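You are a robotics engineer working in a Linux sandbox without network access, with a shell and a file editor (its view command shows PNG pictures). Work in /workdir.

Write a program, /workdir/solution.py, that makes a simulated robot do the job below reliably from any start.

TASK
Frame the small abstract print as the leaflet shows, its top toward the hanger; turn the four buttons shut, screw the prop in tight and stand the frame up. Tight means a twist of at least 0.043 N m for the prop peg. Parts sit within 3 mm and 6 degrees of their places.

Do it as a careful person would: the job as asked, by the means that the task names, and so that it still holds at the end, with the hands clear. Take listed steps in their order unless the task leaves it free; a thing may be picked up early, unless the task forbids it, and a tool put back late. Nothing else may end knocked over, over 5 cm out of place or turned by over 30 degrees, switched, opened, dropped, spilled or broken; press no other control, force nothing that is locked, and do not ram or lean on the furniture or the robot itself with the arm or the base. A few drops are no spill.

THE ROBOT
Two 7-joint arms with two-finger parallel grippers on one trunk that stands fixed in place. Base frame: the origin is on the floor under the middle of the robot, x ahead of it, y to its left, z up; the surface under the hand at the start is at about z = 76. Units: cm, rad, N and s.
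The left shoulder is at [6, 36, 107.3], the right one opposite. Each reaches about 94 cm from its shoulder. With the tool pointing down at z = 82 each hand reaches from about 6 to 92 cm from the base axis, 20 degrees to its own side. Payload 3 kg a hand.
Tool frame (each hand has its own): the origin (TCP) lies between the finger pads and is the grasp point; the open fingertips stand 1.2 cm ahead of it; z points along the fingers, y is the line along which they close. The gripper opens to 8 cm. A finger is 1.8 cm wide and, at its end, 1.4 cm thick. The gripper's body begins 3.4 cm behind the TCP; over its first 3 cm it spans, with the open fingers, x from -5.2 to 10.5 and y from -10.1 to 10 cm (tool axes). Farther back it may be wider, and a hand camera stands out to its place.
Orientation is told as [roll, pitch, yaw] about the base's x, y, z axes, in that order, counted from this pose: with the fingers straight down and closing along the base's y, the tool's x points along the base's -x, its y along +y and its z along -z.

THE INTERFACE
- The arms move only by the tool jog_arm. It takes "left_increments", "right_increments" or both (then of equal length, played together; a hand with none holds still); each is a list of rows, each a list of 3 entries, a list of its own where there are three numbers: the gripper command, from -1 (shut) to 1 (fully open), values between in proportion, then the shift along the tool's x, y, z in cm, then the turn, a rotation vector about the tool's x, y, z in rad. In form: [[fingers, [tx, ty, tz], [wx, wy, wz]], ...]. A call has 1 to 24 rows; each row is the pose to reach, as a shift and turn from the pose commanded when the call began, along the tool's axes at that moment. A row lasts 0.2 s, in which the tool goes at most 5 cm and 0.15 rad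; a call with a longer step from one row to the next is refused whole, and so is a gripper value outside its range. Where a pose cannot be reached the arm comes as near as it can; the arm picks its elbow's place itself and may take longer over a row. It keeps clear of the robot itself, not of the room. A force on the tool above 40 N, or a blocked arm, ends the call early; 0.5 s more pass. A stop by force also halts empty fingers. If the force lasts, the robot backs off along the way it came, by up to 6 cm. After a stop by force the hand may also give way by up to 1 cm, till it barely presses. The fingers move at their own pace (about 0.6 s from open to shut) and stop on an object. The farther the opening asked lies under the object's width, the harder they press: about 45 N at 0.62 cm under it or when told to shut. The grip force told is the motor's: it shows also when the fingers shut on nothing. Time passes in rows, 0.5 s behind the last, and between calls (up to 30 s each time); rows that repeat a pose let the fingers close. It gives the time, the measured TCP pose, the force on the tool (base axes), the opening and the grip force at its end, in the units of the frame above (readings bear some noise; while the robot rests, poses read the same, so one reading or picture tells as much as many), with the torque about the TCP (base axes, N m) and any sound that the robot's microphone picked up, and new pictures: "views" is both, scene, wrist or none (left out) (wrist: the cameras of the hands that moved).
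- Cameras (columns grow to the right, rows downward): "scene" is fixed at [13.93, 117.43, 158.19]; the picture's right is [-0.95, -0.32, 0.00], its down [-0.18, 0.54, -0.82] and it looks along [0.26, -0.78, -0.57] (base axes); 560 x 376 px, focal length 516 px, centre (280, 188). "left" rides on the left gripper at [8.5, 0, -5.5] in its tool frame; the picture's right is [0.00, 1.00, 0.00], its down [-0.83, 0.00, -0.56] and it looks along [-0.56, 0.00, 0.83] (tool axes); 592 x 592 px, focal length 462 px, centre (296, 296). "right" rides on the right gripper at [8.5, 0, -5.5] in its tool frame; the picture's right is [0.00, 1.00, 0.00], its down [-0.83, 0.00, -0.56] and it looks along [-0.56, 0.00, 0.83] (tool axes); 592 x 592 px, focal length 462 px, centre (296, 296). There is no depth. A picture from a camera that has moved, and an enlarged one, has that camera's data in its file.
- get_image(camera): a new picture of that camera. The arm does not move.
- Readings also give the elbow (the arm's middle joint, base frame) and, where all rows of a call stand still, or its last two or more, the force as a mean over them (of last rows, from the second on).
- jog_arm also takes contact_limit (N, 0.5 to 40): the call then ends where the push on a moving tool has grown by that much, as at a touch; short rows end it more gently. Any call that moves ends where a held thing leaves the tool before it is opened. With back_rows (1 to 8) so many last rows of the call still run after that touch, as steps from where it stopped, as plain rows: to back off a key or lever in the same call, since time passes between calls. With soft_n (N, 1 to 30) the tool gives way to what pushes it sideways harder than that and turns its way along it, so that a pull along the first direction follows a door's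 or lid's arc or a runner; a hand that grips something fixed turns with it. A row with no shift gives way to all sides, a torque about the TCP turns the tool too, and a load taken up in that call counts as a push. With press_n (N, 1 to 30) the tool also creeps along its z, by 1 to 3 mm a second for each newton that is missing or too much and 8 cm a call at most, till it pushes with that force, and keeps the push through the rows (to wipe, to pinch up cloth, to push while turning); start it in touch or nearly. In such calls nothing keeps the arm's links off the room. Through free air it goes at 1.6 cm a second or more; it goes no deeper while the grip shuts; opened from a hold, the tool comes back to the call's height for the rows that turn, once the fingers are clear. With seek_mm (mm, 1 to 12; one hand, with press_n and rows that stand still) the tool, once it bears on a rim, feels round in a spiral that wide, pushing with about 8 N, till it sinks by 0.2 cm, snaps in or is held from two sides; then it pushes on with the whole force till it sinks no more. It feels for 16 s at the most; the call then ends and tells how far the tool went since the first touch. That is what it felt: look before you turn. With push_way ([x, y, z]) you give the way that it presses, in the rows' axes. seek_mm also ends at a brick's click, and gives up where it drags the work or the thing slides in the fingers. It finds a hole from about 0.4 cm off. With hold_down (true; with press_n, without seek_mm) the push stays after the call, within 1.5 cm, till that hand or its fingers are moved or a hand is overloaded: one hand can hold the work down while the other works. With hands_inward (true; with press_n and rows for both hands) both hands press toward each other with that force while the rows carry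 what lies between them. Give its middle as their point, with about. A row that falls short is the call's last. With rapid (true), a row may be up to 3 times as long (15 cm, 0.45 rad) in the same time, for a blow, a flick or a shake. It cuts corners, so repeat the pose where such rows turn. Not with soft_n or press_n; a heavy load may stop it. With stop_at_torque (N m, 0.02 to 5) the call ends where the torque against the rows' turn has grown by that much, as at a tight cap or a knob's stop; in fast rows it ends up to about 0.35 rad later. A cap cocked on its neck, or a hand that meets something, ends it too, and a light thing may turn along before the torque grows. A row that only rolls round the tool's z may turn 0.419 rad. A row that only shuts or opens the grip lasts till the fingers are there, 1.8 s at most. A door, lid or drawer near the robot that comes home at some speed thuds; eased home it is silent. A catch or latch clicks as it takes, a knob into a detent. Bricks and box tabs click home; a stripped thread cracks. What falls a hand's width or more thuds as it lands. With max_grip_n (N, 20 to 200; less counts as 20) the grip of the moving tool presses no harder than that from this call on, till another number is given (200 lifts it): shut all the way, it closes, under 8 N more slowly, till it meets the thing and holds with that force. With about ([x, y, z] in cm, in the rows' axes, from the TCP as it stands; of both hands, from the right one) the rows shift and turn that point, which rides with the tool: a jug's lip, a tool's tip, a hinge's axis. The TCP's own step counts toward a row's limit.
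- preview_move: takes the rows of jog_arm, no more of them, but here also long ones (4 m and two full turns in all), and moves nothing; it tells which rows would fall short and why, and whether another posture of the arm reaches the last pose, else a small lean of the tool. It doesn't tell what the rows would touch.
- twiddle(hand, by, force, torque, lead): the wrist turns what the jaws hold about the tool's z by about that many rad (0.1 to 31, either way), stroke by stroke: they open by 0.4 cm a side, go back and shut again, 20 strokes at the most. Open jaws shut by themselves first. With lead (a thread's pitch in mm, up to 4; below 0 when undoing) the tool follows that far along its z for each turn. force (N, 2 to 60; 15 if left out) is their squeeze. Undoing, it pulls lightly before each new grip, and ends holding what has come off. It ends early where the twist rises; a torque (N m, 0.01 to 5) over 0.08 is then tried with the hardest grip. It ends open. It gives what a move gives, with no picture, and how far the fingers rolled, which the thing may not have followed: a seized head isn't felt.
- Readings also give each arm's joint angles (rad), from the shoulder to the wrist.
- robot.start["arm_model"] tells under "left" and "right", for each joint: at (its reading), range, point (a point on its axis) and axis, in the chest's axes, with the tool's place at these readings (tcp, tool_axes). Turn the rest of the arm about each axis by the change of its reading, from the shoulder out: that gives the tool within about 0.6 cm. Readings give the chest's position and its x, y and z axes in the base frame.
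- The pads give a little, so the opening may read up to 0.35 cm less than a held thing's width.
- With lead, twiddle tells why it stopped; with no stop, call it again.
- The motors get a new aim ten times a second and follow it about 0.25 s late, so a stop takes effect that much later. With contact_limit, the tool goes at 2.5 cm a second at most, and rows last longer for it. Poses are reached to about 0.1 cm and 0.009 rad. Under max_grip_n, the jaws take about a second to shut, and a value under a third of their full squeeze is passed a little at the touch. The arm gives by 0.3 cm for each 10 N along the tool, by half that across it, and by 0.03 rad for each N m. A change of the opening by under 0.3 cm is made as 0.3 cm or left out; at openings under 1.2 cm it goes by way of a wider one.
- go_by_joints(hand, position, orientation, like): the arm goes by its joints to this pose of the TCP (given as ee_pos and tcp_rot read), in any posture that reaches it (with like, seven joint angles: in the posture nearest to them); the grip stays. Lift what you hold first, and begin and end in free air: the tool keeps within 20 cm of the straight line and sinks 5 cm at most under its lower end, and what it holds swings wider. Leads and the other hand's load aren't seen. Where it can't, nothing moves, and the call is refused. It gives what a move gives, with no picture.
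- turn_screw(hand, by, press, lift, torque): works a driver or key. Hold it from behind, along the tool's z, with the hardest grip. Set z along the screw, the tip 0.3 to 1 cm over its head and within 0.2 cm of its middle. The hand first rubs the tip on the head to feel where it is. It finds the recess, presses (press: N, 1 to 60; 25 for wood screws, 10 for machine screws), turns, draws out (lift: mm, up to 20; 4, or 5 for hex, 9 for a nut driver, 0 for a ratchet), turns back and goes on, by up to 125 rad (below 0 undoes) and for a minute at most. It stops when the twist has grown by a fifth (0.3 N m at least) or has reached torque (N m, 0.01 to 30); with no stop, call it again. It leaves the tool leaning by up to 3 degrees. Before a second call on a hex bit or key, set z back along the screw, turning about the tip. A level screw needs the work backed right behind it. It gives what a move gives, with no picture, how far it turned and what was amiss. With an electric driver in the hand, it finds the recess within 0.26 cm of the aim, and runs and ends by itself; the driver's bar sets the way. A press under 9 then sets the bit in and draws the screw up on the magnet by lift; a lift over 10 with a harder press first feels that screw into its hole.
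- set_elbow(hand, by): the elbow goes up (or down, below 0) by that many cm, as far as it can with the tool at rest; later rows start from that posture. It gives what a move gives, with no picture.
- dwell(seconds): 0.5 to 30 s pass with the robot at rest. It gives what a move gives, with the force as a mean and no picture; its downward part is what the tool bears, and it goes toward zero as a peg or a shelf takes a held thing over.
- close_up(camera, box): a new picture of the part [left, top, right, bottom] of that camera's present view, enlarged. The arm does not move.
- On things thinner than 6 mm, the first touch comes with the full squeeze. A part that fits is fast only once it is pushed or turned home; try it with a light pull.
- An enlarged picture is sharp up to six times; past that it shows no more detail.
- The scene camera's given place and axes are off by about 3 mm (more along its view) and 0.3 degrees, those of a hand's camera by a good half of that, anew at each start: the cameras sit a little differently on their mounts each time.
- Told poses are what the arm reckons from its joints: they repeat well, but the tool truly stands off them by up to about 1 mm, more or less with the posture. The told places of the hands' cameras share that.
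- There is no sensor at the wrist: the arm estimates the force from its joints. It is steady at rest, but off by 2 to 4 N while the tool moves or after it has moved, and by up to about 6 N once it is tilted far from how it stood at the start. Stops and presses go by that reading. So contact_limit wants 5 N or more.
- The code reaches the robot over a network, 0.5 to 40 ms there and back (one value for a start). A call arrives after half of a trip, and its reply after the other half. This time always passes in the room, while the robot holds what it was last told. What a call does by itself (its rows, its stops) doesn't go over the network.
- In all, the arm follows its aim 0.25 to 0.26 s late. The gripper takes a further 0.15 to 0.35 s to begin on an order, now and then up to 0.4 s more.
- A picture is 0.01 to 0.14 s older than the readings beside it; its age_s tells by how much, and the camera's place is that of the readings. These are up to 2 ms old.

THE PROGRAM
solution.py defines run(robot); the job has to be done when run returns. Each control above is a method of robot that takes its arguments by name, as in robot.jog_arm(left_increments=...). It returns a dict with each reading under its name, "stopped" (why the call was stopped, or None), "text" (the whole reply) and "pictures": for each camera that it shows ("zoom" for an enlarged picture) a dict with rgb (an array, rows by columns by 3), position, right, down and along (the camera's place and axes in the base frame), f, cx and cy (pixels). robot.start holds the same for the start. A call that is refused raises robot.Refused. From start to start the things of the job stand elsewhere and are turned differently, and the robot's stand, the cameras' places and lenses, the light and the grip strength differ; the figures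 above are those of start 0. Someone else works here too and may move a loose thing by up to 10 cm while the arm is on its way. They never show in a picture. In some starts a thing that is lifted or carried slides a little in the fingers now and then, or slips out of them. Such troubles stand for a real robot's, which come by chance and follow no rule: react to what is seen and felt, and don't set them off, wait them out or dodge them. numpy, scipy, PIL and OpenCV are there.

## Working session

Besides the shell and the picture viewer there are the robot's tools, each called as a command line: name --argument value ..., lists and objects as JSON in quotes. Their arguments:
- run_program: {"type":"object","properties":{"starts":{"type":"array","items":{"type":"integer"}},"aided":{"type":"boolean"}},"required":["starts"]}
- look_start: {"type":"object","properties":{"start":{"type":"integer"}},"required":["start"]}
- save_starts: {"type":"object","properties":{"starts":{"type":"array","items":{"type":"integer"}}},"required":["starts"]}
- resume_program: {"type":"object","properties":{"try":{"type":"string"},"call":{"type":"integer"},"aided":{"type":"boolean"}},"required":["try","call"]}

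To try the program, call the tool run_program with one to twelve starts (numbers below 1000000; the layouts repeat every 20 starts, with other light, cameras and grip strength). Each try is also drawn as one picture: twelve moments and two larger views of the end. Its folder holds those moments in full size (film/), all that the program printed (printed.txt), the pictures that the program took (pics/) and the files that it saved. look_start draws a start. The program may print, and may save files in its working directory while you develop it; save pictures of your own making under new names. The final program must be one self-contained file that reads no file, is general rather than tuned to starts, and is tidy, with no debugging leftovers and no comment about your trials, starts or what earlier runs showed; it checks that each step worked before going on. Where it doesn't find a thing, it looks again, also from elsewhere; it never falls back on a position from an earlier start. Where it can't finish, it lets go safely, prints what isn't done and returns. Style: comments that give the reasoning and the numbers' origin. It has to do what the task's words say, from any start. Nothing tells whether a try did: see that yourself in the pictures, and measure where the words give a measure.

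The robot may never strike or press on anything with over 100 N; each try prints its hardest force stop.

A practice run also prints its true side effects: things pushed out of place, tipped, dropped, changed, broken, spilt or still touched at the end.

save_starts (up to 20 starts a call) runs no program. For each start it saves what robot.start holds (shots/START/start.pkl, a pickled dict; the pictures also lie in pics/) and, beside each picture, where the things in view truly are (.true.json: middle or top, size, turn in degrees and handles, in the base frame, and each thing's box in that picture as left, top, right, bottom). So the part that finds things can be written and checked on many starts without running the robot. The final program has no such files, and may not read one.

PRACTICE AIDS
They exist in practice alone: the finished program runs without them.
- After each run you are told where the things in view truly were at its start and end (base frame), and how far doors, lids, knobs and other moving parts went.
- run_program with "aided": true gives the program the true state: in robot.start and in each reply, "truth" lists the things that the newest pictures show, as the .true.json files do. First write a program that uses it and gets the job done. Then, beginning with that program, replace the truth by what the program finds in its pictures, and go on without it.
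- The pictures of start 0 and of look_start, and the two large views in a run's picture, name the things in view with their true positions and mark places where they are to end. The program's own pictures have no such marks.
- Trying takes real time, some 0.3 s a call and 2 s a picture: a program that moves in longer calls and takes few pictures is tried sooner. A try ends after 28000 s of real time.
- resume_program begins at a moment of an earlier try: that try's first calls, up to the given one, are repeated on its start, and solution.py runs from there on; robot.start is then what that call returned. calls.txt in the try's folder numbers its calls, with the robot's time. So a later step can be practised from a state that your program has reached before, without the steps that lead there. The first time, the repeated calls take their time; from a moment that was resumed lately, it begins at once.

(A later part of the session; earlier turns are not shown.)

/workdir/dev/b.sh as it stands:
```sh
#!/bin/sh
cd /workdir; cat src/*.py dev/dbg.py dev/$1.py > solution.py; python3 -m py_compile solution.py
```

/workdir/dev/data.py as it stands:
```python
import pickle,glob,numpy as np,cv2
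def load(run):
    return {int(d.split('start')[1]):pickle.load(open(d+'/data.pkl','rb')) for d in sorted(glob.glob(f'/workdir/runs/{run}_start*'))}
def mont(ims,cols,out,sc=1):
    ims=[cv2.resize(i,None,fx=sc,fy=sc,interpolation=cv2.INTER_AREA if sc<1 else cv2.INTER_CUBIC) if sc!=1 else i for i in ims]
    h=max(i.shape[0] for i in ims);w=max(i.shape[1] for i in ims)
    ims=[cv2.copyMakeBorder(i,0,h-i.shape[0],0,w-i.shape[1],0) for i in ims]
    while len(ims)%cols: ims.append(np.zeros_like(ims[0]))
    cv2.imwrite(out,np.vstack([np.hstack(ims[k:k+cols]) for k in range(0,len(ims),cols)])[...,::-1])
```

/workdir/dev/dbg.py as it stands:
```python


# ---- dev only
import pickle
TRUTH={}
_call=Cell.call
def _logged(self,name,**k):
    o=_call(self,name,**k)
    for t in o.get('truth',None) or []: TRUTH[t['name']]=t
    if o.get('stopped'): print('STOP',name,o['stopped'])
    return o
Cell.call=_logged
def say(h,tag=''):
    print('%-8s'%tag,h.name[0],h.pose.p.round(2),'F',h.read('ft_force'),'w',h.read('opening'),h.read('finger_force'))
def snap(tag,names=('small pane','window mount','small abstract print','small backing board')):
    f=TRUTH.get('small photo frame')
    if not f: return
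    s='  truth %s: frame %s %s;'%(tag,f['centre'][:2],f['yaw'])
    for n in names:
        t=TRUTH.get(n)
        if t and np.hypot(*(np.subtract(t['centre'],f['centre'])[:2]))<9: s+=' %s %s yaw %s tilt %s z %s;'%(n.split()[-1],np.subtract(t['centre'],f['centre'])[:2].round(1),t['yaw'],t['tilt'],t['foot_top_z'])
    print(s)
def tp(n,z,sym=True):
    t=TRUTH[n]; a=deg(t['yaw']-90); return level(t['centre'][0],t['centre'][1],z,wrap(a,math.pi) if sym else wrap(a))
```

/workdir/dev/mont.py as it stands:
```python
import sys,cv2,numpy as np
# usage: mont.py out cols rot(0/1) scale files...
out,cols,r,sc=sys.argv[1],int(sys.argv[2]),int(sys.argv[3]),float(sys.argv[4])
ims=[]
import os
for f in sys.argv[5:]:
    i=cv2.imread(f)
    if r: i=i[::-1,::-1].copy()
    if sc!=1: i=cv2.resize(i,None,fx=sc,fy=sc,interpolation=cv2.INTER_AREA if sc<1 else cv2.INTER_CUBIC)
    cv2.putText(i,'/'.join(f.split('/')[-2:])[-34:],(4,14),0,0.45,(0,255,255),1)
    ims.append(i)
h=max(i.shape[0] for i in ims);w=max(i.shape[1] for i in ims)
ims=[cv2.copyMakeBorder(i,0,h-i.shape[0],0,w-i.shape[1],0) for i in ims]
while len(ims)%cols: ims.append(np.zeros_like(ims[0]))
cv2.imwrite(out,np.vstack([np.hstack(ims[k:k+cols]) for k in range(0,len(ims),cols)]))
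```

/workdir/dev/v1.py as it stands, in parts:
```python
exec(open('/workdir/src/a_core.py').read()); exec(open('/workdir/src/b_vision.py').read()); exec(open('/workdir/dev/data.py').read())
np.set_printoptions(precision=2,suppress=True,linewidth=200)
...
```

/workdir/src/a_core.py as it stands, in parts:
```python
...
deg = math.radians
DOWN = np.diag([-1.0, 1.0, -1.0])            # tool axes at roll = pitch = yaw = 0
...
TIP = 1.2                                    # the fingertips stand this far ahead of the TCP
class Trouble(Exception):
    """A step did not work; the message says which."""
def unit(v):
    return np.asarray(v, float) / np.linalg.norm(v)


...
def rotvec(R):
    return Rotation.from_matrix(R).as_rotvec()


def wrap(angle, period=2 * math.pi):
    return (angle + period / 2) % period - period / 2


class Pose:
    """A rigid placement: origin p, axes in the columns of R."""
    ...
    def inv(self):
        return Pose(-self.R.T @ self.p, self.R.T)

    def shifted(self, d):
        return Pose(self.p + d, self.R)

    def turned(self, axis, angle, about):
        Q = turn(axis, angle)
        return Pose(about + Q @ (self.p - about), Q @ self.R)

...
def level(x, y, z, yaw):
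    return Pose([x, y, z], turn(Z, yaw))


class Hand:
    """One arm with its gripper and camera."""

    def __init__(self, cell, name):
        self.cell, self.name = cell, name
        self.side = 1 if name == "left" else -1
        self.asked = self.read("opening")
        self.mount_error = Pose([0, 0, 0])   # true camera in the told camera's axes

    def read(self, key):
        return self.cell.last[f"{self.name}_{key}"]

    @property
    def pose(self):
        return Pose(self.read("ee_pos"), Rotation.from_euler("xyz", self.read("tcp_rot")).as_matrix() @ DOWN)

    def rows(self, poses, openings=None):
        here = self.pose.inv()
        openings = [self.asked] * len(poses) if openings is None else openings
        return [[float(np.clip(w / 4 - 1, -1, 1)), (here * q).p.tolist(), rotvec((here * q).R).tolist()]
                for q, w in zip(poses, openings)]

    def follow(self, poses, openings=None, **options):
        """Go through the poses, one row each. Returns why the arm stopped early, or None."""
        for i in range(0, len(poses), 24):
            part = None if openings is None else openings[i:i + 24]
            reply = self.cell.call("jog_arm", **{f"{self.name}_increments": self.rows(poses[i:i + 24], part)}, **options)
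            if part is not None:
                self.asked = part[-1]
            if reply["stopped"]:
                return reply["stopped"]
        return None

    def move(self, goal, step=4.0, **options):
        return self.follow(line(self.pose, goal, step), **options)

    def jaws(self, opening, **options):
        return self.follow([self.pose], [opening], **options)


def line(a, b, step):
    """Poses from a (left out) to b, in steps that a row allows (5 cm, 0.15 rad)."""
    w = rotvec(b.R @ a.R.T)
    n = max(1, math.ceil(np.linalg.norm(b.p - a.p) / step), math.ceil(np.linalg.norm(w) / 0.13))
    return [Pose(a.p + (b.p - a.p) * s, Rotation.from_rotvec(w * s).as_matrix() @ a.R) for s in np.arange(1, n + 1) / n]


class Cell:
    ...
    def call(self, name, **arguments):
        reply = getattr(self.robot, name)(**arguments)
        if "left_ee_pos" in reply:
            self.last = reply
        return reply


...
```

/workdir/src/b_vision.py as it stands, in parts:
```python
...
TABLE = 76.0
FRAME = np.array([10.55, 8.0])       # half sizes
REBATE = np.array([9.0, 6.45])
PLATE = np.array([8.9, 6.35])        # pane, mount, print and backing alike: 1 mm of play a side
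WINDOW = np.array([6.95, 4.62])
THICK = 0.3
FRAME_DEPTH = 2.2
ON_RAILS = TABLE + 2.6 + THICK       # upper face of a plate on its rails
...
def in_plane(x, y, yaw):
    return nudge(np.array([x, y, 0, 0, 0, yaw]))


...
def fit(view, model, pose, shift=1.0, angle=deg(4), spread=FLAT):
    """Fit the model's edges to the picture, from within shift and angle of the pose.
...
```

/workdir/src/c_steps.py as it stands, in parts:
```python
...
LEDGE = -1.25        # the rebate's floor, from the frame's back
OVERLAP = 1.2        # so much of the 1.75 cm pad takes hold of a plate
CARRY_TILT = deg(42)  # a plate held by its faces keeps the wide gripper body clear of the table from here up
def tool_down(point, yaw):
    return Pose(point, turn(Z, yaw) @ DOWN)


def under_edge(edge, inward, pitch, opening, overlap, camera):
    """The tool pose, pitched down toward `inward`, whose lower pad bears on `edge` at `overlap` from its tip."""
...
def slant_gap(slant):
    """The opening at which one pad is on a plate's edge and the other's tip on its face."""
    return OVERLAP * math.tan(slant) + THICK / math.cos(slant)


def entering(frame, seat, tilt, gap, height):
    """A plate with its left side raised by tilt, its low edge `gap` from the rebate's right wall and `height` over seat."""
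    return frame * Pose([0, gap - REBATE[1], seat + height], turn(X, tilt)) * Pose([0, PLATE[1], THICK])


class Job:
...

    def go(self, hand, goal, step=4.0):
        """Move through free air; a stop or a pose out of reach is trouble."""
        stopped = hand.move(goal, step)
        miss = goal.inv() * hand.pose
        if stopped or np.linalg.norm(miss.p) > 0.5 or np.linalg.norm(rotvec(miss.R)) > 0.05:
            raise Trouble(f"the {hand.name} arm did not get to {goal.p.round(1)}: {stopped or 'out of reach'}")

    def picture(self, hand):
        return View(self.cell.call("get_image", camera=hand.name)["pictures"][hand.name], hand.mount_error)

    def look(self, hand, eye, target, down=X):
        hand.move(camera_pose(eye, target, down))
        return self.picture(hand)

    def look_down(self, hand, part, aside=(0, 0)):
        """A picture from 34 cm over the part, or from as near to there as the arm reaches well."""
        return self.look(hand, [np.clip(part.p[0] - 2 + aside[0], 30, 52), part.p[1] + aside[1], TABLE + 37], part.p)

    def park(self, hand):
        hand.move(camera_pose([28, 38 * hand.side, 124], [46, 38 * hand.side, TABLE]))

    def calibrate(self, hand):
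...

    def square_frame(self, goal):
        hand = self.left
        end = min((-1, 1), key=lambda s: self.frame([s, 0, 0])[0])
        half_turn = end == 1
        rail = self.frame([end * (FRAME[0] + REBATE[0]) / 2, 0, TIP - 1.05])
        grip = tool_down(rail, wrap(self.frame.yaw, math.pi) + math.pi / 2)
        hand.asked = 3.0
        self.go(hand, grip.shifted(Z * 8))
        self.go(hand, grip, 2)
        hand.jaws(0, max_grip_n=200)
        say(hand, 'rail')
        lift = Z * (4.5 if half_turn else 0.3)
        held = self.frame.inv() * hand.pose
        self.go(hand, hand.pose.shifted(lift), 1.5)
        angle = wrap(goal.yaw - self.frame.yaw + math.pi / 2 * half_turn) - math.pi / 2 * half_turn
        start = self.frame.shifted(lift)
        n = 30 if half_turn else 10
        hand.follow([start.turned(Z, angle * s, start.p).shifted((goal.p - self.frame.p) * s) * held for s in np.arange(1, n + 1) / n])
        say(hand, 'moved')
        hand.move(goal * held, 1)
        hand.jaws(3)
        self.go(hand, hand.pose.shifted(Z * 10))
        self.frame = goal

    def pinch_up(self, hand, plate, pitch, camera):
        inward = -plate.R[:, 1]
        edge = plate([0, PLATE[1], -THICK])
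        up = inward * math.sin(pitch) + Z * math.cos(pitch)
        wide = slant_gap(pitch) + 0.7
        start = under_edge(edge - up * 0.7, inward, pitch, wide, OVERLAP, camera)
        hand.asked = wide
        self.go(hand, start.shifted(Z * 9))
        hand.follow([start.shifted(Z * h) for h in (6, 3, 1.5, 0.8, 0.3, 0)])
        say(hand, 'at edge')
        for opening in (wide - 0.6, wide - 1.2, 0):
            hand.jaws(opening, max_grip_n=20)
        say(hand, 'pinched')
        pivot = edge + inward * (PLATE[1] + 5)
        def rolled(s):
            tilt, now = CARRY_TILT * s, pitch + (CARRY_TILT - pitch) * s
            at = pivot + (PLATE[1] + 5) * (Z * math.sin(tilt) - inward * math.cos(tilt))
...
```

```bash
cd /workdir; python3 - <<'E'
import re
s=open('src/a_core.py').read()
a=s.index('class Hand:'); b=s.index('def line(')
s=s[:a]+'''class Hand:
    """One arm with its gripper and camera."""

    def __init__(self, cell, name):
        self.cell, self.name = cell, name
        self.side = 1 if name == "left" else -1
        self.aim, self.asked = self.pose, self.read("opening")   # what was last commanded
        self.mount_error = Pose([0, 0, 0])                       # true camera in the told camera's axes

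    def read(self, key):
        return self.cell.last[f"{self.name}_{key}"]

    @property
    def pose(self):
        return Pose(self.read("ee_pos"), Rotation.from_euler("xyz", self.read("tcp_rot")).as_matrix() @ DOWN)

    def rows(self, poses, openings):
        steps = [self.aim.inv() * pose for pose in poses]
        return [[float(np.clip(w / 4 - 1, -1, 1)), s.p.tolist(), rotvec(s.R).tolist()] for s, w in zip(steps, openings)]

    def follow(self, poses, openings=None, **options):
        """Go through the poses, one row each. Returns why the arm stopped early, or None."""
        openings = [self.asked] * len(poses) if openings is None else openings
        for i in range(0, len(poses), 24):
            rows = self.rows(poses[i:i + 24], openings[i:i + 24])
            stopped = self.cell.call("jog_arm", **{f"{self.name}_increments": rows}, **options)["stopped"]
            self.aim, self.asked = poses[i + len(rows) - 1], openings[i + len(rows) - 1]
            if stopped or not close(self.aim, self.pose, 0.6, 0.04):
                self.aim = self.pose
                return stopped or "out of reach"
        return None

    def move(self, *goals, step=4.0, **options):
        """Go to the goals in turn, in straight lines."""
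        return self.follow([q for a, b in zip((self.aim,) + goals, goals) for q in line(a, b, step)], **options)

    def jaws(self, opening, **options):
        return self.follow([self.aim], [opening], **options)


def close(a, b, shift, angle):
    return np.linalg.norm(a.p - b.p) < shift and np.linalg.norm(rotvec(a.R.T @ b.R)) < angle


'''+s[b:]
open('src/a_core.py','w').write(s)

s=open('src/c_steps.py').read()
a=s.index('    def go(self'); b=s.index('    def picture(')
s=s[:a]+'''    def go(self, hand, *goals, step=4.0):
        """Move through free air; a stop or a pose out of reach is trouble."""
        stopped = hand.move(*goals, step=step)
        if stopped:
            raise Trouble(f"the {hand.name} arm did not get to {goals[-1].p.round(1)}: {stopped}")
        if not close(hand.aim, hand.pose, 0.15, 0.012):   # free, it comes closer than that to its true aim
            hand.aim = hand.pose

'''+s[b:]
a=s.index('    def square_frame')
s=s[:a]+'''    def square_frame(self, goal):
        hand = self.left
        end = min((-1, 1), key=lambda s: self.frame([s, 0, 0])[0])
        half_turn = end == 1
        rail = self.frame([end * (FRAME[0] + REBATE[0]) / 2, 0, TIP - 1.05])
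        grip = tool_down(rail, wrap(self.frame.yaw, math.pi) + math.pi / 2 * (1 if half_turn else -1))
        hand.asked = 3.0
        self.go(hand, grip.shifted(Z * 8))
        self.go(hand, grip, step=2)
        hand.jaws(0, max_grip_n=200)
        say(hand, 'rail')
        lift = Z * (4.5 if half_turn else 0.3)
        held = self.frame.inv() * hand.aim
        self.go(hand, hand.aim.shifted(lift), step=1.5)
        angle = wrap(goal.yaw - self.frame.yaw + math.pi / 2 * half_turn) - math.pi / 2 * half_turn
        start = self.frame.shifted(lift)
        n = 30 if half_turn else 10
        hand.follow([start.turned(Z, angle * s, start.p).shifted((goal.p - self.frame.p) * s) * held for s in np.arange(1, n + 1) / n])
        hand.move(goal * held, step=1)
        hand.jaws(3)
        self.go(hand, hand.aim.shifted(Z * 10))
        self.frame = goal

    def pinch_up(self, hand, plate, pitch, camera):
        inward = -plate.R[:, 1]
        edge = plate([0, PLATE[1], -THICK])
        up = inward * math.sin(pitch) + Z * math.cos(pitch)
        wide = slant_gap(pitch) + 0.7
        start = under_edge(edge - up * 0.7, inward, pitch, wide, OVERLAP, camera)
        hand.asked = wide
        if camera @ X > 0:
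            self.go(hand, tool_down(start.p + Z * 16, -math.pi / 2))
        self.go(hand, start.shifted(Z * 9))
        hand.follow([start.shifted(Z * h) for h in (6, 3, 1.5, 0.8, 0.3, 0)])
        say(hand, 'at edge')
        for opening in (wide - 0.6, wide - 1.2, 0):
            hand.jaws(opening, max_grip_n=20)
        say(hand, 'pinched')
        pivot = edge + inward * (PLATE[1] + 5)
        def rolled(s):
            tilt, now = CARRY_TILT * s, pitch + (CARRY_TILT - pitch) * s
            at = pivot + (PLATE[1] + 5) * (Z * math.sin(tilt) - inward * math.cos(tilt))
            return under_edge(at, inward, now, slant_gap(now - tilt), OVERLAP, camera)
        for part in np.split(np.arange(1, 19) / 18, 3):
            hand.follow([rolled(s) for s in part])
        hand.jaws(0, max_grip_n=200)
        hand.move(hand.aim.shifted(Z * 7), step=1.5)
        say(hand, 'lifted')

    def watch_frame(self, hand):
        aside = self.frame.R[:, 1] * hand.side
        view = self.look(hand, self.frame.p + aside * 18 + Z * 33, self.frame.p + Z * 4, aside)
        self.frame, hits = fit(view, frame_edges, self.frame)
        print('frame', self.frame.p.round(2), round(math.degrees(self.frame.yaw), 2), hits, hand.read('joint angles'))

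    def hover(self, hand, watcher, model, place, held):
        """Carry the plate to its place over the frame and measure how it lies in the hand."""
        goal = place * held.inv()
        self.go(hand, Pose([hand.aim.p[0], goal.p[1], max(goal.p[2], hand.aim.p[2])], goal.R), goal)
        plate, hits = fit(self.picture(watcher), model, hand.pose * held, spread=np.array([5, 5, 0.15, 0.01, 0.01, 1]))
        off = (hand.pose * held).inv() * plate
        print('in hand', off.p.round(3), np.degrees(rotvec(off.R)).round(2), hits, hand.read('joint angles'))
        return hand.pose.inv() * plate

    def line_up(self, hand, place, held):
        """Bring the held plate to the place from above. The arm sticks on tiny moves, so it corrects by coming anew."""
        aim = place * held.inv()
        for _ in range(4):
            self.go(hand, aim.shifted(Z * 1.5), aim, aim, step=1)
            miss = place.inv() * hand.pose * held
            print('   miss', miss.p.round(3), np.degrees(rotvec(miss.R)).round(2))
            if abs(miss.p[0]) < 0.03 and abs(miss.yaw) < deg(0.25):
                break
            aim = place * in_plane(-0.6 * miss.p[0], 0, -0.6 * miss.yaw) * place.inv() * aim
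        return hand.aim.inv() * place

    def lay_in(self, model, seat):
        hand, inward = self.left, -self.frame.R[:, 1]
        place = entering(self.frame, seat, CARRY_TILT, 0.5, 6)
        held = under_edge(place([0, PLATE[1], -THICK]), inward, CARRY_TILT, THICK, OVERLAP, -X).inv() * place
        held = self.hover(hand, self.right, model, place, held)
        held = self.line_up(hand, entering(self.frame, seat, CARRY_TILT, 0.5, 0.5 - seat), held)
        hand.move(*[entering(self.frame, seat, CARRY_TILT, gap, 0.1) * held.inv() for gap in (0.5, 0.2)], step=0.3)
        say(hand, 'in')
        self.picture(self.right); snap('in')
        along = (self.frame.inv()(hand.aim.p))[0] * self.frame.R[:, 0]
        overlap = TIP - held([0, PLATE[1], -THICK])[2]
        def lowered(tilt, pitch, opening, overlap):
            edge = entering(self.frame, seat, tilt, THICK * math.sin(tilt), 0)([0, PLATE[1], -THICK])
            return under_edge(edge + along, inward, pitch, opening, overlap, -X)
        hand.jaws(1.5)
        end_pitch, end_overlap = deg(70), 0.7
        end_tilt = math.asin((0.25 + 1.35 * math.cos(end_pitch) + end_overlap * math.sin(end_pitch) - seat) / (2 * PLATE[1]))
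        stages = np.linspace([deg(39), CARRY_TILT, 1.5, overlap], [end_tilt, end_pitch, 9.5, end_overlap], 17)[1:]
        stages[:, 2] = np.minimum(stages[:, 2], 5.5)
        hand.follow([lowered(*stage) for stage in stages], stages[:, 2])
        say(hand, 'lowered')
        self.picture(self.right); snap('lowered')
        hand.move(hand.aim.shifted(-inward * 1.0), step=0.15)
        say(hand, 'out')
        hand.move(hand.aim.shifted(Z * 12))
        self.picture(self.right); snap('done')

    def put_mount(self, mount):
        hand, seat = self.left, LEDGE + THICK
        grip = tool_down(mount([0, (PLATE[1] + WINDOW[1]) / 2, TIP - THICK - 0.25]), mount.yaw)
        hand.asked = 3.2
        self.go(hand, grip.shifted(Z * 8))
        self.go(hand, grip, step=2)
        hand.jaws(0, max_grip_n=20)
        say(hand, 'border')
        self.go(hand, grip.shifted(Z * 6), step=1.5)
        tilt = deg(9)
        held = self.hover(hand, self.right, mount_edges, entering(self.frame, seat, tilt, 0.5, 6), grip.inv() * mount)
        held = self.line_up(hand, entering(self.frame, seat, tilt, 0.4, 0.5 - seat), held)
        low = math.asin((0.45 - seat) / (2 * PLATE[1]))
        hand.move(*[entering(self.frame, seat, *at) * held.inv() for at in ((tilt, 0.4, 0.1), (tilt, 0.05, 0.1), (low, 0, 0.05))], step=0.25)
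        say(hand, 'in')
        self.picture(self.right); snap('in')
        hand.jaws(3.2)
        self.go(hand, hand.aim.shifted(Z * 12))
        self.picture(self.right); snap('done')

    def turn_over(self, hand):
        start = Pose([*hand.aim.p[:2], TABLE + 23], hand.aim.R)
        self.go(hand, start, *[start.turned(start.R[:, 2], -a, start.p) for a in (math.pi / 2, math.pi)])
        say(hand, 'over'); print(hand.read('joint angles'))

    def put_backing(self, backing):
        hand, seat = self.right, LEDGE + 4 * THICK
        grip = tool_down(backing([BOSS, 0, TIP + 0.15]), backing.yaw)
        hand.asked = 4
        self.go(hand, grip.shifted(Z * 9))
        self.go(hand, grip, step=2)
        hand.jaws(0, max_grip_n=200)
        say(hand, 'boss')
        self.go(hand, grip.shifted(Z * 5), step=1.5)
        held = self.hover(hand, self.left, board_edges, self.frame.shifted(Z * 5), grip.inv() * backing)
        held = self.line_up(hand, self.frame.shifted(Z * 0.9), held)
        hand.move(self.frame.shifted(Z * (seat - 0.1)) * held.inv(), step=0.2)
        say(hand, 'in')
        self.picture(self.left); snap('in')
        hand.jaws(4)
        self.go(hand, hand.aim.shifted(Z * 12))
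        self.picture(self.left); snap('done')
'''
open('src/c_steps.py','w').write(s)
E
sed -i 's/^THICK = 0.3/&\nBOSS = 7.25                          # from the backing'"'"'s middle/' src/b_vision.py
cat > dev/d2.py <<'E'
def run(robot):
    j=Job(robot); L,R=j.left,j.right
    j.park(R); j.park(L)
    j.look(R,[28,-17,128],[46,-17,78]); j.look(L,[28,33,128],[46,33,78])
    j.frame=tp('small photo frame',78.2,False)
    pane,mount,prt,back=[tp(n,ON_RAILS) for n in('small pane','window mount','small abstract print','small backing board')]
    j.park(L); j.calibrate(R); j.calibrate(L)
    j.square_frame(level(max(prt.p[0],39),(prt.p[1]+mount.p[1])/2,78.2,0))
    pane,hits=fit(j.look_down(L,pane,(-12,-12)),pane_edges,pane); print('PANE',hits)
    j.watch_frame(R)
    j.pinch_up(L,pane,deg(60),-X)
    j.lay_in(pane_edges,LEDGE)
    mount,hits=fit(j.look_down(L,mount),mount_edges,mount); print('MOUNT',hits)
    j.watch_frame(R)
    j.put_mount(mount)
    j.park(R)
    prt,hits=fit(j.look_down(L,prt,(0,8)),board_edges,prt); print('PRINT',hits)
    j.pinch_up(L,prt,deg(70),X)
    j.turn_over(L)
    j.go(L,L.aim.shifted(Y*(j.frame.p[1]+16-L.aim.p[1])))
    j.watch_frame(R)
    j.lay_in(board_edges,LEDGE+2*THICK)
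    j.park(L)
    back,hits=fit(j.look_down(R,back),board_edges,back); print('BACK',hits)
    j.watch_frame(L)
    j.put_backing(back)
E
dev/b.sh d2
```

```text
(no output)
```

run_program --starts '[0]' --aided true

```text
start 0: the program ran to its end; ended at 196 s after 126 calls; force stops 0; side effects: none; picture: runs/014_start0/film.png
truly, at the start (base frame, cm): small photo frame middle [51.3, 15.6, 77.1], turned 83.0 degrees; small pane middle [48.0, 50.0, 78.7], turned -90.0 degrees; window mount middle [48.0, 34.0, 78.7], turned -90.0 degrees; small abstract print middle [45.9, -6.7, 78.7], turned -89.0 degrees; small backing board middle [46.1, -22.7, 79.2], turned 91.0 degrees; prop peg middle [58.8, -14.5, 80.7], turned -89.0 degrees; spray bottle trigger middle [62.4, 58.6, 98.5], turned to -0.0 degrees (shut 0.0, open 20.0); spray bottle middle [63.0, 55.0, 89.5], turned -80.0 degrees; lower right turn button middle [56.1, 22.3, 78.6], turned to 0.0 degrees (shut 0.0, open 180.0); checked cloth middle [69.9, -23.2, 76.6], its own corners [[76.4, -27.8, 76.5], [78.1, -30.6, 76.3], [78.7, -30.0, 76.1], [70.2, -22.1, 77.0]], 26% lying open; dry-wipe marker middle [67.6, 44.6, 76.9], turned -108.0 degrees; sand abstract print middle [80.7, -8.3, 76.0], its own corners [[66.5, 3.1, 76.0], [65.2, -17.9, 76.0], [94.9, -19.6, 76.0], [96.1, 1.3, 76.0]], 100% lying open; kitten print middle [80.9, -8.1, 76.1], its own corners [[66.6, 3.1, 76.1], [65.5, -17.9, 76.1], [95.1, -19.4, 76.1], [96.2, 1.6, 76.1]], 100% lying open; rust abstract print middle [81.1, -8.0, 76.1], its own corners [[66.7, 3.1, 76.1], [65.7, -17.9, 76.1], [95.4, -19.2, 76.1], [96.4, 1.8, 76.1]], 100% lying open; pane board middle [48.0, 42.0, 77.3], turned -90.0 degrees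; marker cap middle [72.5, 43.0, 76.9], turned -108.0 degrees
truly, at the end (base frame, cm): small photo frame middle [45.8, 13.7, 77.1], turned 90.0 degrees; small pane middle [47.9, 48.0, 78.7], turned -90.0 degrees; window mount middle [45.9, 13.7, 77.1], turned -90.0 degrees; small abstract print middle [46.0, -8.0, 78.7], turned -89.0 degrees; small backing board middle [46.5, 13.6, 78.4], turned 90.0 degrees; lower left turn button middle [51.8, 6.5, 78.6], turned to -0.0 degrees (shut 0.0, open 180.0); lower right turn button middle [49.8, 20.9, 78.6], turned to 0.0 degrees (shut 0.0, open 180.0); upper left turn button middle [41.3, 6.5, 78.6], turned to -0.0 degrees (shut 0.0, open 180.0); upper right turn button middle [39.3, 20.9, 78.6], turned to 0.0 degrees (shut 0.0, open 180.0); pane board middle [48.0, 42.0, 77.3], turned -90.0 degrees; left table drawer middle [54.7, 29.0, 67.1], slid to 0.0 (shut 0.0, open 34.0); framing leaflet middle [83.7, 21.1, 88.4], turned -91.0 degrees; print board middle [48.5, -14.7, 77.6], turned -89.0 degrees; spray bottle trigger middle [62.4, 58.6, 98.5], turned to -0.0 degrees (shut 0.0, open 20.0); spray bottle middle [63.0, 55.0, 89.5], turned -80.0 degrees; dry-wipe marker middle [67.6, 44.6, 76.9], turned -108.0 degrees
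truly, parts that move: spray bottle trigger turns from 0 (shut) to 20 (open) degrees: -0 at the start, -0 to -0 on the way, -0 at the end; lower right turn button turns from 0 (shut) to 180 (open) degrees: 0 at the start, 0 to 0 on the way, 0 at the end; upper right turn button turns from 0 (shut) to 180 (open) degrees: 0 at the start, 0 to 0 on the way, 0 at the end; left table drawer slides from 0 (shut) to 340 (open) mm: 0 at the start, 0 to 0 on the way, 0 at the end; lower left turn button turns from 0 (shut) to 180 (open) degrees: 0 at the start, 0 to 0 on the way, -0 at the end; upper left turn button turns from 0 (shut) to 180 (open) degrees: 0 at the start, 0 to 0 on the way, -0 at the end; right table drawer slides from 0 (shut) to 340 (open) mm: 0 at the start, 0 to 0 on the way, 0 at the end
9.51 79.6 ] F [1.5, -0.9, 2.4] w 1.66 17.7
in hand [-0.084  0.149  0.069] [-0.62  0.24 -0.31] [1.         0.9        0.85714286 0.85714286] [0.585, 0.099, -0.164, 2.58, -0.244, 0.541, 0.63]
   miss [-0.047  0.061  0.045] [-0.11  0.01 -0.31]
   miss [-0.02   0.08   0.027] [-0.05  0.09  0.2 ]
in       l [45.81 18.9  79.52] F [1.4, -0.4, -0.4] w 1.66 16.9
  truth in: frame [45.8, 13.7] 90.0; mount [ 0.  -0.1] yaw -90.0 tilt 7 z [77.1, 79.1];
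  truth done: frame [45.8, 13.7] 90.0; mount [0.1 0. ] yaw -90.0 tilt 0 z [77.0, 77.3];
PRINT [1. 1. 1. 1.]
at edge  l [45.79 -2.03 79.22] F [0.4, 0.4, 1.7] w 4.87 0.0
pinched  l [45.91 -2.05 79.61] F [1.8, 3.1, 7.4] w 2.27 15.8
lifted   l [45.78 -3.41 93.23] F [2.8, 0.7, -1.4] w 0.0 34.6
over     l [45.86 -3.41 98.93] F [0.8, 1.1, -1.0] w 0.0 34.7
[-0.602, 0.159, 1.335, 2.37, 1.29, 0.469, -0.415]
frame [45.75 13.71 78.2 ] -0.06 [1.         1.         0.94444444 1.        ] [0.88, -0.061, -0.408, 2.498, 1.628, 0.932, 0.78]
in hand [ 0.675 -0.902 -0.13 ] [ 0.35 -0.24  0.12] [0.16666667 1.         0.125      0.75      ] [-0.81, -0.045, 1.035, 2.611, 1.314, 0.89, -0.838]
   miss [-0.099 -0.022 -0.055] [ 0.05 -0.05 -0.28]
   miss [-0.048  0.008 -0.068] [ 0.05  0.02 -0.19]
   miss [ 0.054  0.03  -0.075] [ 0.23 -0.02  0.53]
   miss [-0.028  0.017 -0.103] [ 0.05  0.02 -0.19]
in       l [45.08 17.46 86.9 ] F [0.1, -0.2, -2.1] w 0.0 34.5
  truth in: frame [45.8, 13.7] 90.0; mount [0.1 0. ] yaw -90.0 tilt 0 z [77.0, 77.3];
lowered  l [45.09 17.46 80.91] F [0.6, -0.8, -1.3] w 5.48 0.0
  truth lowered: frame [45.8, 13.7] 90.0; mount [0.1 0. ] yaw -90.0 tilt 0 z [77.0, 77.3];
out      l [45.15 18.48 80.93] F [1.8, -1.0, 0.4] w 5.48 0.1
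  truth done: frame [45.8, 13.7] 90.0; mount [0.1 0. ] yaw -90.0 tilt 0 z [77.0, 77.3];
BACK [1.    0.5   1.    0.875]
frame [45.93 13.64 78.2 ] 0.08 [1. 1. 1. 1.] [-0.714, -0.126, 0.412, 2.546, 1.11, 1.475, 0.661]
boss     r [ 53.37 -22.56  80.18] F [-0.3, -0.1, 0.4] w 1.95 44.3
in hand [-0.549 -0.319 -0.146] [-0.34  0.36  0.69] [0.66666667 1.         0.75       0.75      ] [1.073, 0.723, -0.305, 1.648, 0.283, 0.813, 0.644]
   miss [ 0.005 -0.024 -0.033] [-0.06 -0.04  0.1 ]
in       r [53.78 13.89 79.79] F [0.6, -1.1, 4.5] w 1.95 45.4
  truth in: frame [45.8, 13.7] 90.0; mount [0.1 0. ] yaw -90.0 tilt 0 z [77.0, 77.3]; board [0.7 0.2] yaw 90.0 tilt 0 z [78.2, 79.5];
  truth done: frame [45.8, 13.7] 90.0; mount [0.1 0. ] yaw -90.0 tilt 0 z [77.0, 77.3]; board [ 0.7 -0.1] yaw 90.0 tilt 3 z [77.3, 79.5];
```

```bash
cd /workdir; head -14 runs/014_start0/printed.txt; ls runs/014_start0/pics | grep png | tr '\n' ' '; python3 dev/mont.py /tmp/m1.png 3 0 1 $(ls runs/014_start0/pics/*_left.png | tail -4 | head -2) $(ls runs/014_start0/pics/*_right.png | tail -1)
```

```text
rail     l [41.61 16.69 78.3 ] F [1.0, -0.7, 0.6] w 1.49 44.4
PANE [1. 1. 1. 1.]
frame [45.78 13.8  78.2 ] -0.23 [1.         1.         0.83333333 1.        ] [0.852, -0.054, -0.386, 2.491, 1.625, 0.939, 0.778]
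at edge  l [48.   55.59 79.15] F [0.6, -1.4, 1.0] w 3.4 0.0
pinched  l [48.03 55.69 79.33] F [2.5, -0.4, 5.5] w 2.31 16.6
lifted   l [47.97 53.41 93.27] F [1.1, -1.2, -0.8] w 0.0 34.3
in hand [ 0.504 -0.572 -0.125] [ 0.1   0.   -0.04] [0.16666667 0.16666667 0.5        0.        ] [0.298, -0.009, -0.07, 2.611, 1.297, 0.85, -0.84]
   miss [-0.062  0.055 -0.003] [ 0.2   0.13 -0.07]
   miss [ 0.018  0.01  -0.083] [ 0.2   0.13 -0.07]
in       l [45.29 17.26 86.13] F [2.2, -1.3, -1.5] w 0.0 34.9
  truth in: frame [45.8, 13.7] 90.0;
lowered  l [45.27 17.5  80.98] F [2.2, -0.6, -3.1] w 5.5 0.1
  truth lowered: frame [45.8, 13.7] 90.0;
out      l [45.31 18.47 81.03] F [1.8, -1.3, -1.5] w 5.5 0.0
000_left.png 000_right.png 000_scene.png 005_right.png 007_left.png 011_right.png 013_right.png 016_right.png 018_right.png 022_left.png 025_left.png 027_left.png 030_left.png 044_left.png 046_right.png 062_right.png 067_right.png 070_right.png 074_right.png 076_left.png 078_right.png 086_right.png 091_right.png 094_right.png 098_left.png 118_right.png 120_right.png 127_right.png 131_right.png 134_right.png 137_right.png 140_left.png 146_left.png 150_left.png 153_left.png 
```

View /tmp/m1.png

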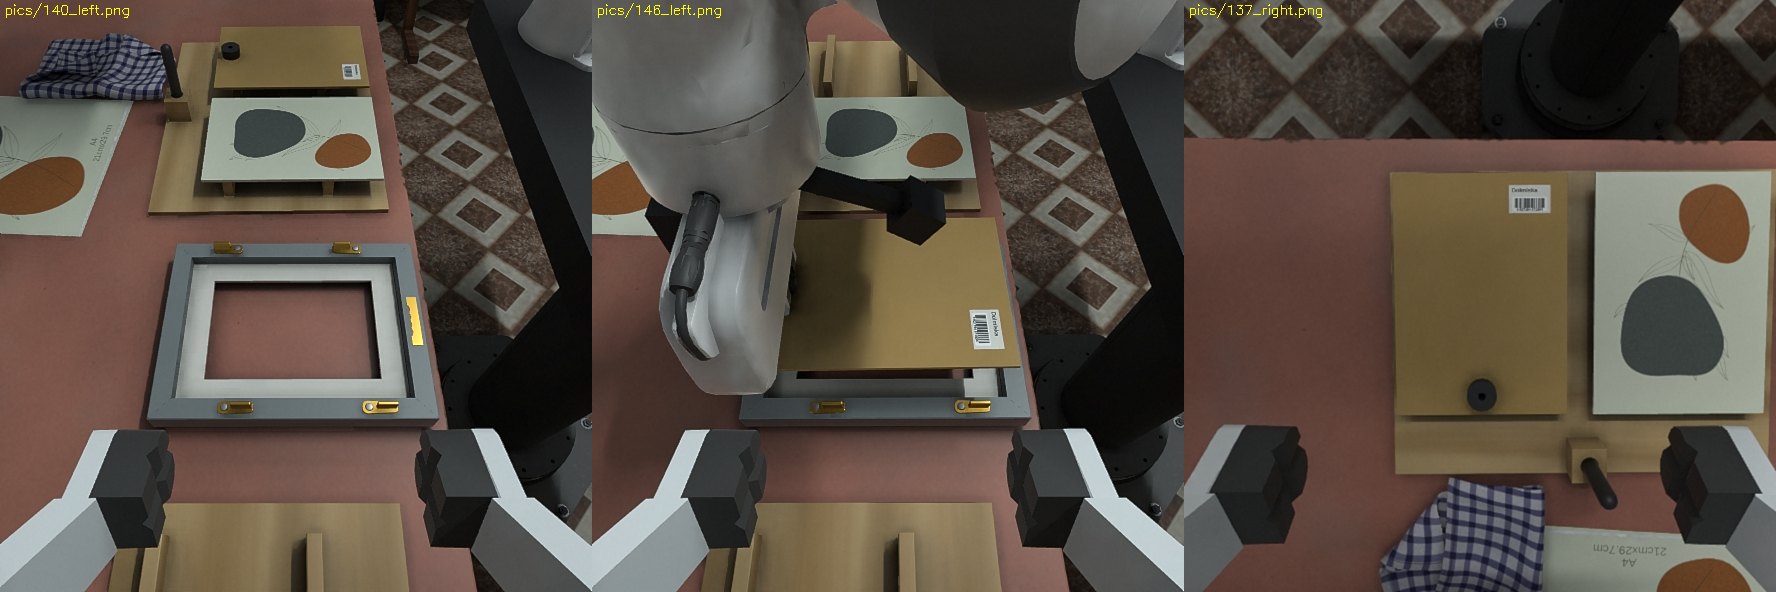

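```bash
cd /workdir; cat > dev/d4.py <<'E'
def st(j,h,name,tag,pic=True):
    o=j.cell.call('get_image',camera=h.name)
    t=TRUTH[name]; p=h.pose; c=np.array(t['centre']); a=deg(t['tilt'])
    u=unit(p.R[:,2]*[1,1,0]); e=c-6.35*(u*math.cos(a)-Z*math.sin(a))-0.15*(u*math.sin(a)+Z*math.cos(a))
    q=p.inv()(e)
    print('%-6s w %.2f f %4.1f Fz %5.1f dz %.2f y %.1f tilt %d ov %.2f'%(tag,h.read('opening'),h.read('finger_force'),h.read('ft_force')[2],(p.p-h.aim.p)[2],c[1],t['tilt'],1.2-q[2]))
def run(robot):
    j=Job(robot); L,R=j.left,j.right; name='small pane'
    j.look(L,[28,33,128],[46,33,78])
    plate=tp(name,ON_RAILS); hand=L; pitch=deg(60); camera=-X
    inward = -plate.R[:, 1]; edge = plate([0, PLATE[1], -THICK])
    up = inward * math.sin(pitch) + Z * math.cos(pitch)
    wide = slant_gap(pitch) + 0.7
    start = under_edge(edge - up * 0.7, inward, pitch, wide, OVERLAP, camera)
    hand.asked = wide
    j.go(hand, start.shifted(Z * 9))
    hand.follow([start.shifted(Z * h) for h in (6, 3, 1.5, 0.8, 0.3, 0)]); st(j,L,name,'at')
    for opening in (wide - 0.6, wide - 1.2, 0):
        hand.jaws(opening, max_grip_n=20); st(j,L,name,'%.1f'%opening)
    j.cell.call('dwell',seconds=2); st(j,L,name,'dwell')
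    pivot = edge + inward * (PLATE[1] + 5)
    def rolled(s):
        tilt, now = CARRY_TILT * s, pitch + (CARRY_TILT - pitch) * s
        at = pivot + (PLATE[1] + 5) * (Z * math.sin(tilt) - inward * math.cos(tilt))
        return under_edge(at, inward, now, slant_gap(now - tilt), OVERLAP, camera)
    for part in np.split(np.arange(1, 19) / 18, 9):
        hand.follow([rolled(s) for s in part]); st(j,L,name,'s%.2f'%part[-1])
E
dev/b.sh d4
```

```text
(no output)
```

run_program --starts '[0]' --aided true

```text
start 0: the program ran to its end; ended at 27 s after 31 calls; force stops 0; side effects: none; picture: runs/015_start0/film.png
truly, at the start (base frame, cm): small photo frame middle [51.3, 15.6, 77.1], turned 83.0 degrees; small pane middle [48.0, 50.0, 78.7], turned -90.0 degrees; window mount middle [48.0, 34.0, 78.7], turned -90.0 degrees; small abstract print middle [45.9, -6.7, 78.7], turned -89.0 degrees; small backing board middle [46.1, -22.7, 79.2], turned 91.0 degrees; prop peg middle [58.8, -14.5, 80.7], turned -89.0 degrees; spray bottle trigger middle [62.4, 58.6, 98.5], turned to -0.0 degrees (shut 0.0, open 20.0); spray bottle middle [63.0, 55.0, 89.5], turned -80.0 degrees; lower right turn button middle [56.1, 22.3, 78.6], turned to 0.0 degrees (shut 0.0, open 180.0); checked cloth middle [69.9, -23.2, 76.6], its own corners [[76.4, -27.8, 76.5], [78.1, -30.6, 76.3], [78.7, -30.0, 76.1], [70.2, -22.1, 77.0]], 26% lying open; dry-wipe marker middle [67.6, 44.6, 76.9], turned -108.0 degrees; sand abstract print middle [80.7, -8.3, 76.0], its own corners [[66.5, 3.1, 76.0], [65.2, -17.9, 76.0], [94.9, -19.6, 76.0], [96.1, 1.3, 76.0]], 100% lying open; kitten print middle [80.9, -8.1, 76.1], its own corners [[66.6, 3.1, 76.1], [65.5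, -17.9, 76.1], [95.1, -19.4, 76.1], [96.2, 1.6, 76.1]], 100% lying open; rust abstract print middle [81.1, -8.0, 76.1], its own corners [[66.7, 3.1, 76.1], [65.7, -17.9, 76.1], [95.4, -19.2, 76.1], [96.4, 1.8, 76.1]], 100% lying open; pane board middle [48.0, 42.0, 77.3], turned -90.0 degrees; marker cap middle [72.5, 43.0, 76.9], turned -108.0 degrees
truly, at the end (base frame, cm): small photo frame middle [51.3, 15.6, 77.1], turned 83.0 degrees; small pane middle [48.0, 48.2, 78.7], turned -90.0 degrees; window mount middle [48.0, 34.0, 78.7], turned -90.0 degrees; small abstract print middle [45.9, -6.7, 78.7], turned -89.0 degrees; small backing board middle [46.1, -22.7, 79.2], turned 91.0 degrees; prop peg middle [58.8, -14.5, 80.7], turned -89.0 degrees; pane board middle [48.0, 42.0, 77.3], turned -90.0 degrees; spray bottle middle [63.0, 55.0, 89.5], turned -80.0 degrees; spray bottle trigger middle [62.4, 58.6, 98.5], turned to -0.0 degrees (shut 0.0, open 20.0); checked cloth middle [69.9, -23.2, 76.6], its own corners [[76.4, -27.8, 76.5], [78.1, -30.6, 76.3], [78.7, -30.0, 76.1], [70.2, -22.1, 77.0]], 26% lying open; sand abstract print middle [80.7, -8.3, 76.0], its own corners [[66.5, 3.1, 76.0], [65.2, -17.9, 76.0], [94.9, -19.6, 76.0], [96.1, 1.3, 76.0]], 100% lying open; kitten print middle [80.9, -8.1, 76.1], its own corners [[66.6, 3.1, 76.1], [65.5, -17.9, 76.1], [95.1, -19.4, 76.1], [96.2, 1.6, 76.1]], 100% lying open; rust abstract print middle [81.1, -8.0, 76.1], its own corners [[66.7, 3.1, 76.1], [65.7, -17.9, 76.1], [95.4, -19.2, 76.1], [96.4, 1.8, 76.1]], 100% lying open; print board middle [48.5, -14.7, 77.6], turned -89.0 degrees; lower left turn button middle [56.4, 7.7, 78.6], turned to 0.0 degrees (shut 0.0, open 180.0); upper right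 turn button middle [45.7, 23.5, 78.6], turned to 0.0 degrees (shut 0.0, open 180.0)
truly, parts that move: spray bottle trigger turns from 0 (shut) to 20 (open) degrees: -0 at the start, -0 to -0 on the way, -0 at the end; lower right turn button turns from 0 (shut) to 180 (open) degrees: 0 at the start, 0 to 0 on the way, 0 at the end; lower left turn button turns from 0 (shut) to 180 (open) degrees: 0 at the start, 0 to 0 on the way, 0 at the end; upper left turn button turns from 0 (shut) to 180 (open) degrees: 0 at the start, 0 to 0 on the way, 0 at the end; right table drawer slides from 0 (shut) to 340 (open) mm: 0 at the start, 0 to 0 on the way, 0 at the end; left table drawer slides from 0 (shut) to 340 (open) mm: 0 at the start, 0 to 0 on the way, 0 at the end; upper right turn button turns from 0 (shut) to 180 (open) degrees: 0 at the start, 0 to 0 on the way, 0 at the end
at     w 3.36 f  0.6 Fz   1.0 dz 0.06 y 50.1 tilt 0 ov 1.14
2.8    w 3.00 f  1.6 Fz   4.0 dz 0.15 y 50.3 tilt 0 ov 1.16
2.2    w 2.50 f 15.9 Fz   5.5 dz 0.22 y 50.3 tilt 0 ov 1.09
0.0    w 2.44 f 17.9 Fz   5.3 dz 0.23 y 50.3 tilt 0 ov 1.08
dwell  w 2.44 f 17.6 Fz   5.3 dz 0.23 y 50.3 tilt 0 ov 1.08
s0.11  w 1.89 f 17.3 Fz   3.0 dz 0.13 y 49.9 tilt 5 ov 1.10
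s0.22  w 1.51 f 17.6 Fz   1.2 dz 0.06 y 49.9 tilt 9 ov 1.02
STOP jog_arm stopped in row 2 (left hand): the held thing left the tool; the commanded pose is now the measured one
s0.33  w 0.00 f  0.0 Fz  -0.3 dz 0.00 y 48.2 tilt 0 ov -1.96
s0.44  w 0.00 f  0.1 Fz   0.3 dz 0.00 y 48.2 tilt 0 ov -2.48
s0.56  w 0.00 f  0.1 Fz  -1.8 dz -0.04 y 48.2 tilt 0 ov -2.80
s0.67  w 0.00 f  0.1 Fz  -1.0 dz -0.04 y 48.2 tilt 0 ov -3.06
s0.78  w 0.00 f  0.0 Fz  -0.6 dz -0.03 y 48.2 tilt 0 ov -3.22
s0.89  w 0.00 f  0.1 Fz  -1.0 dz -0.06 y 48.2 tilt 0 ov -3.17
s1.00  w 0.00 f  0.2 Fz  -2.2 dz -0.01 y 48.2 tilt 0 ov -3.14
```

```bash
cd /workdir; python3 - <<'E'
exec(open('/workdir/dev/data.py').read())
fs=sorted(glob.glob('runs/015_start0/pics/*_left.png'))[2:10]
mont([cv2.imread(f)[300:580,130:470,::-1] for f in fs],4,'/tmp/m1.png',1.25)
E
```

```text
(no output)
```

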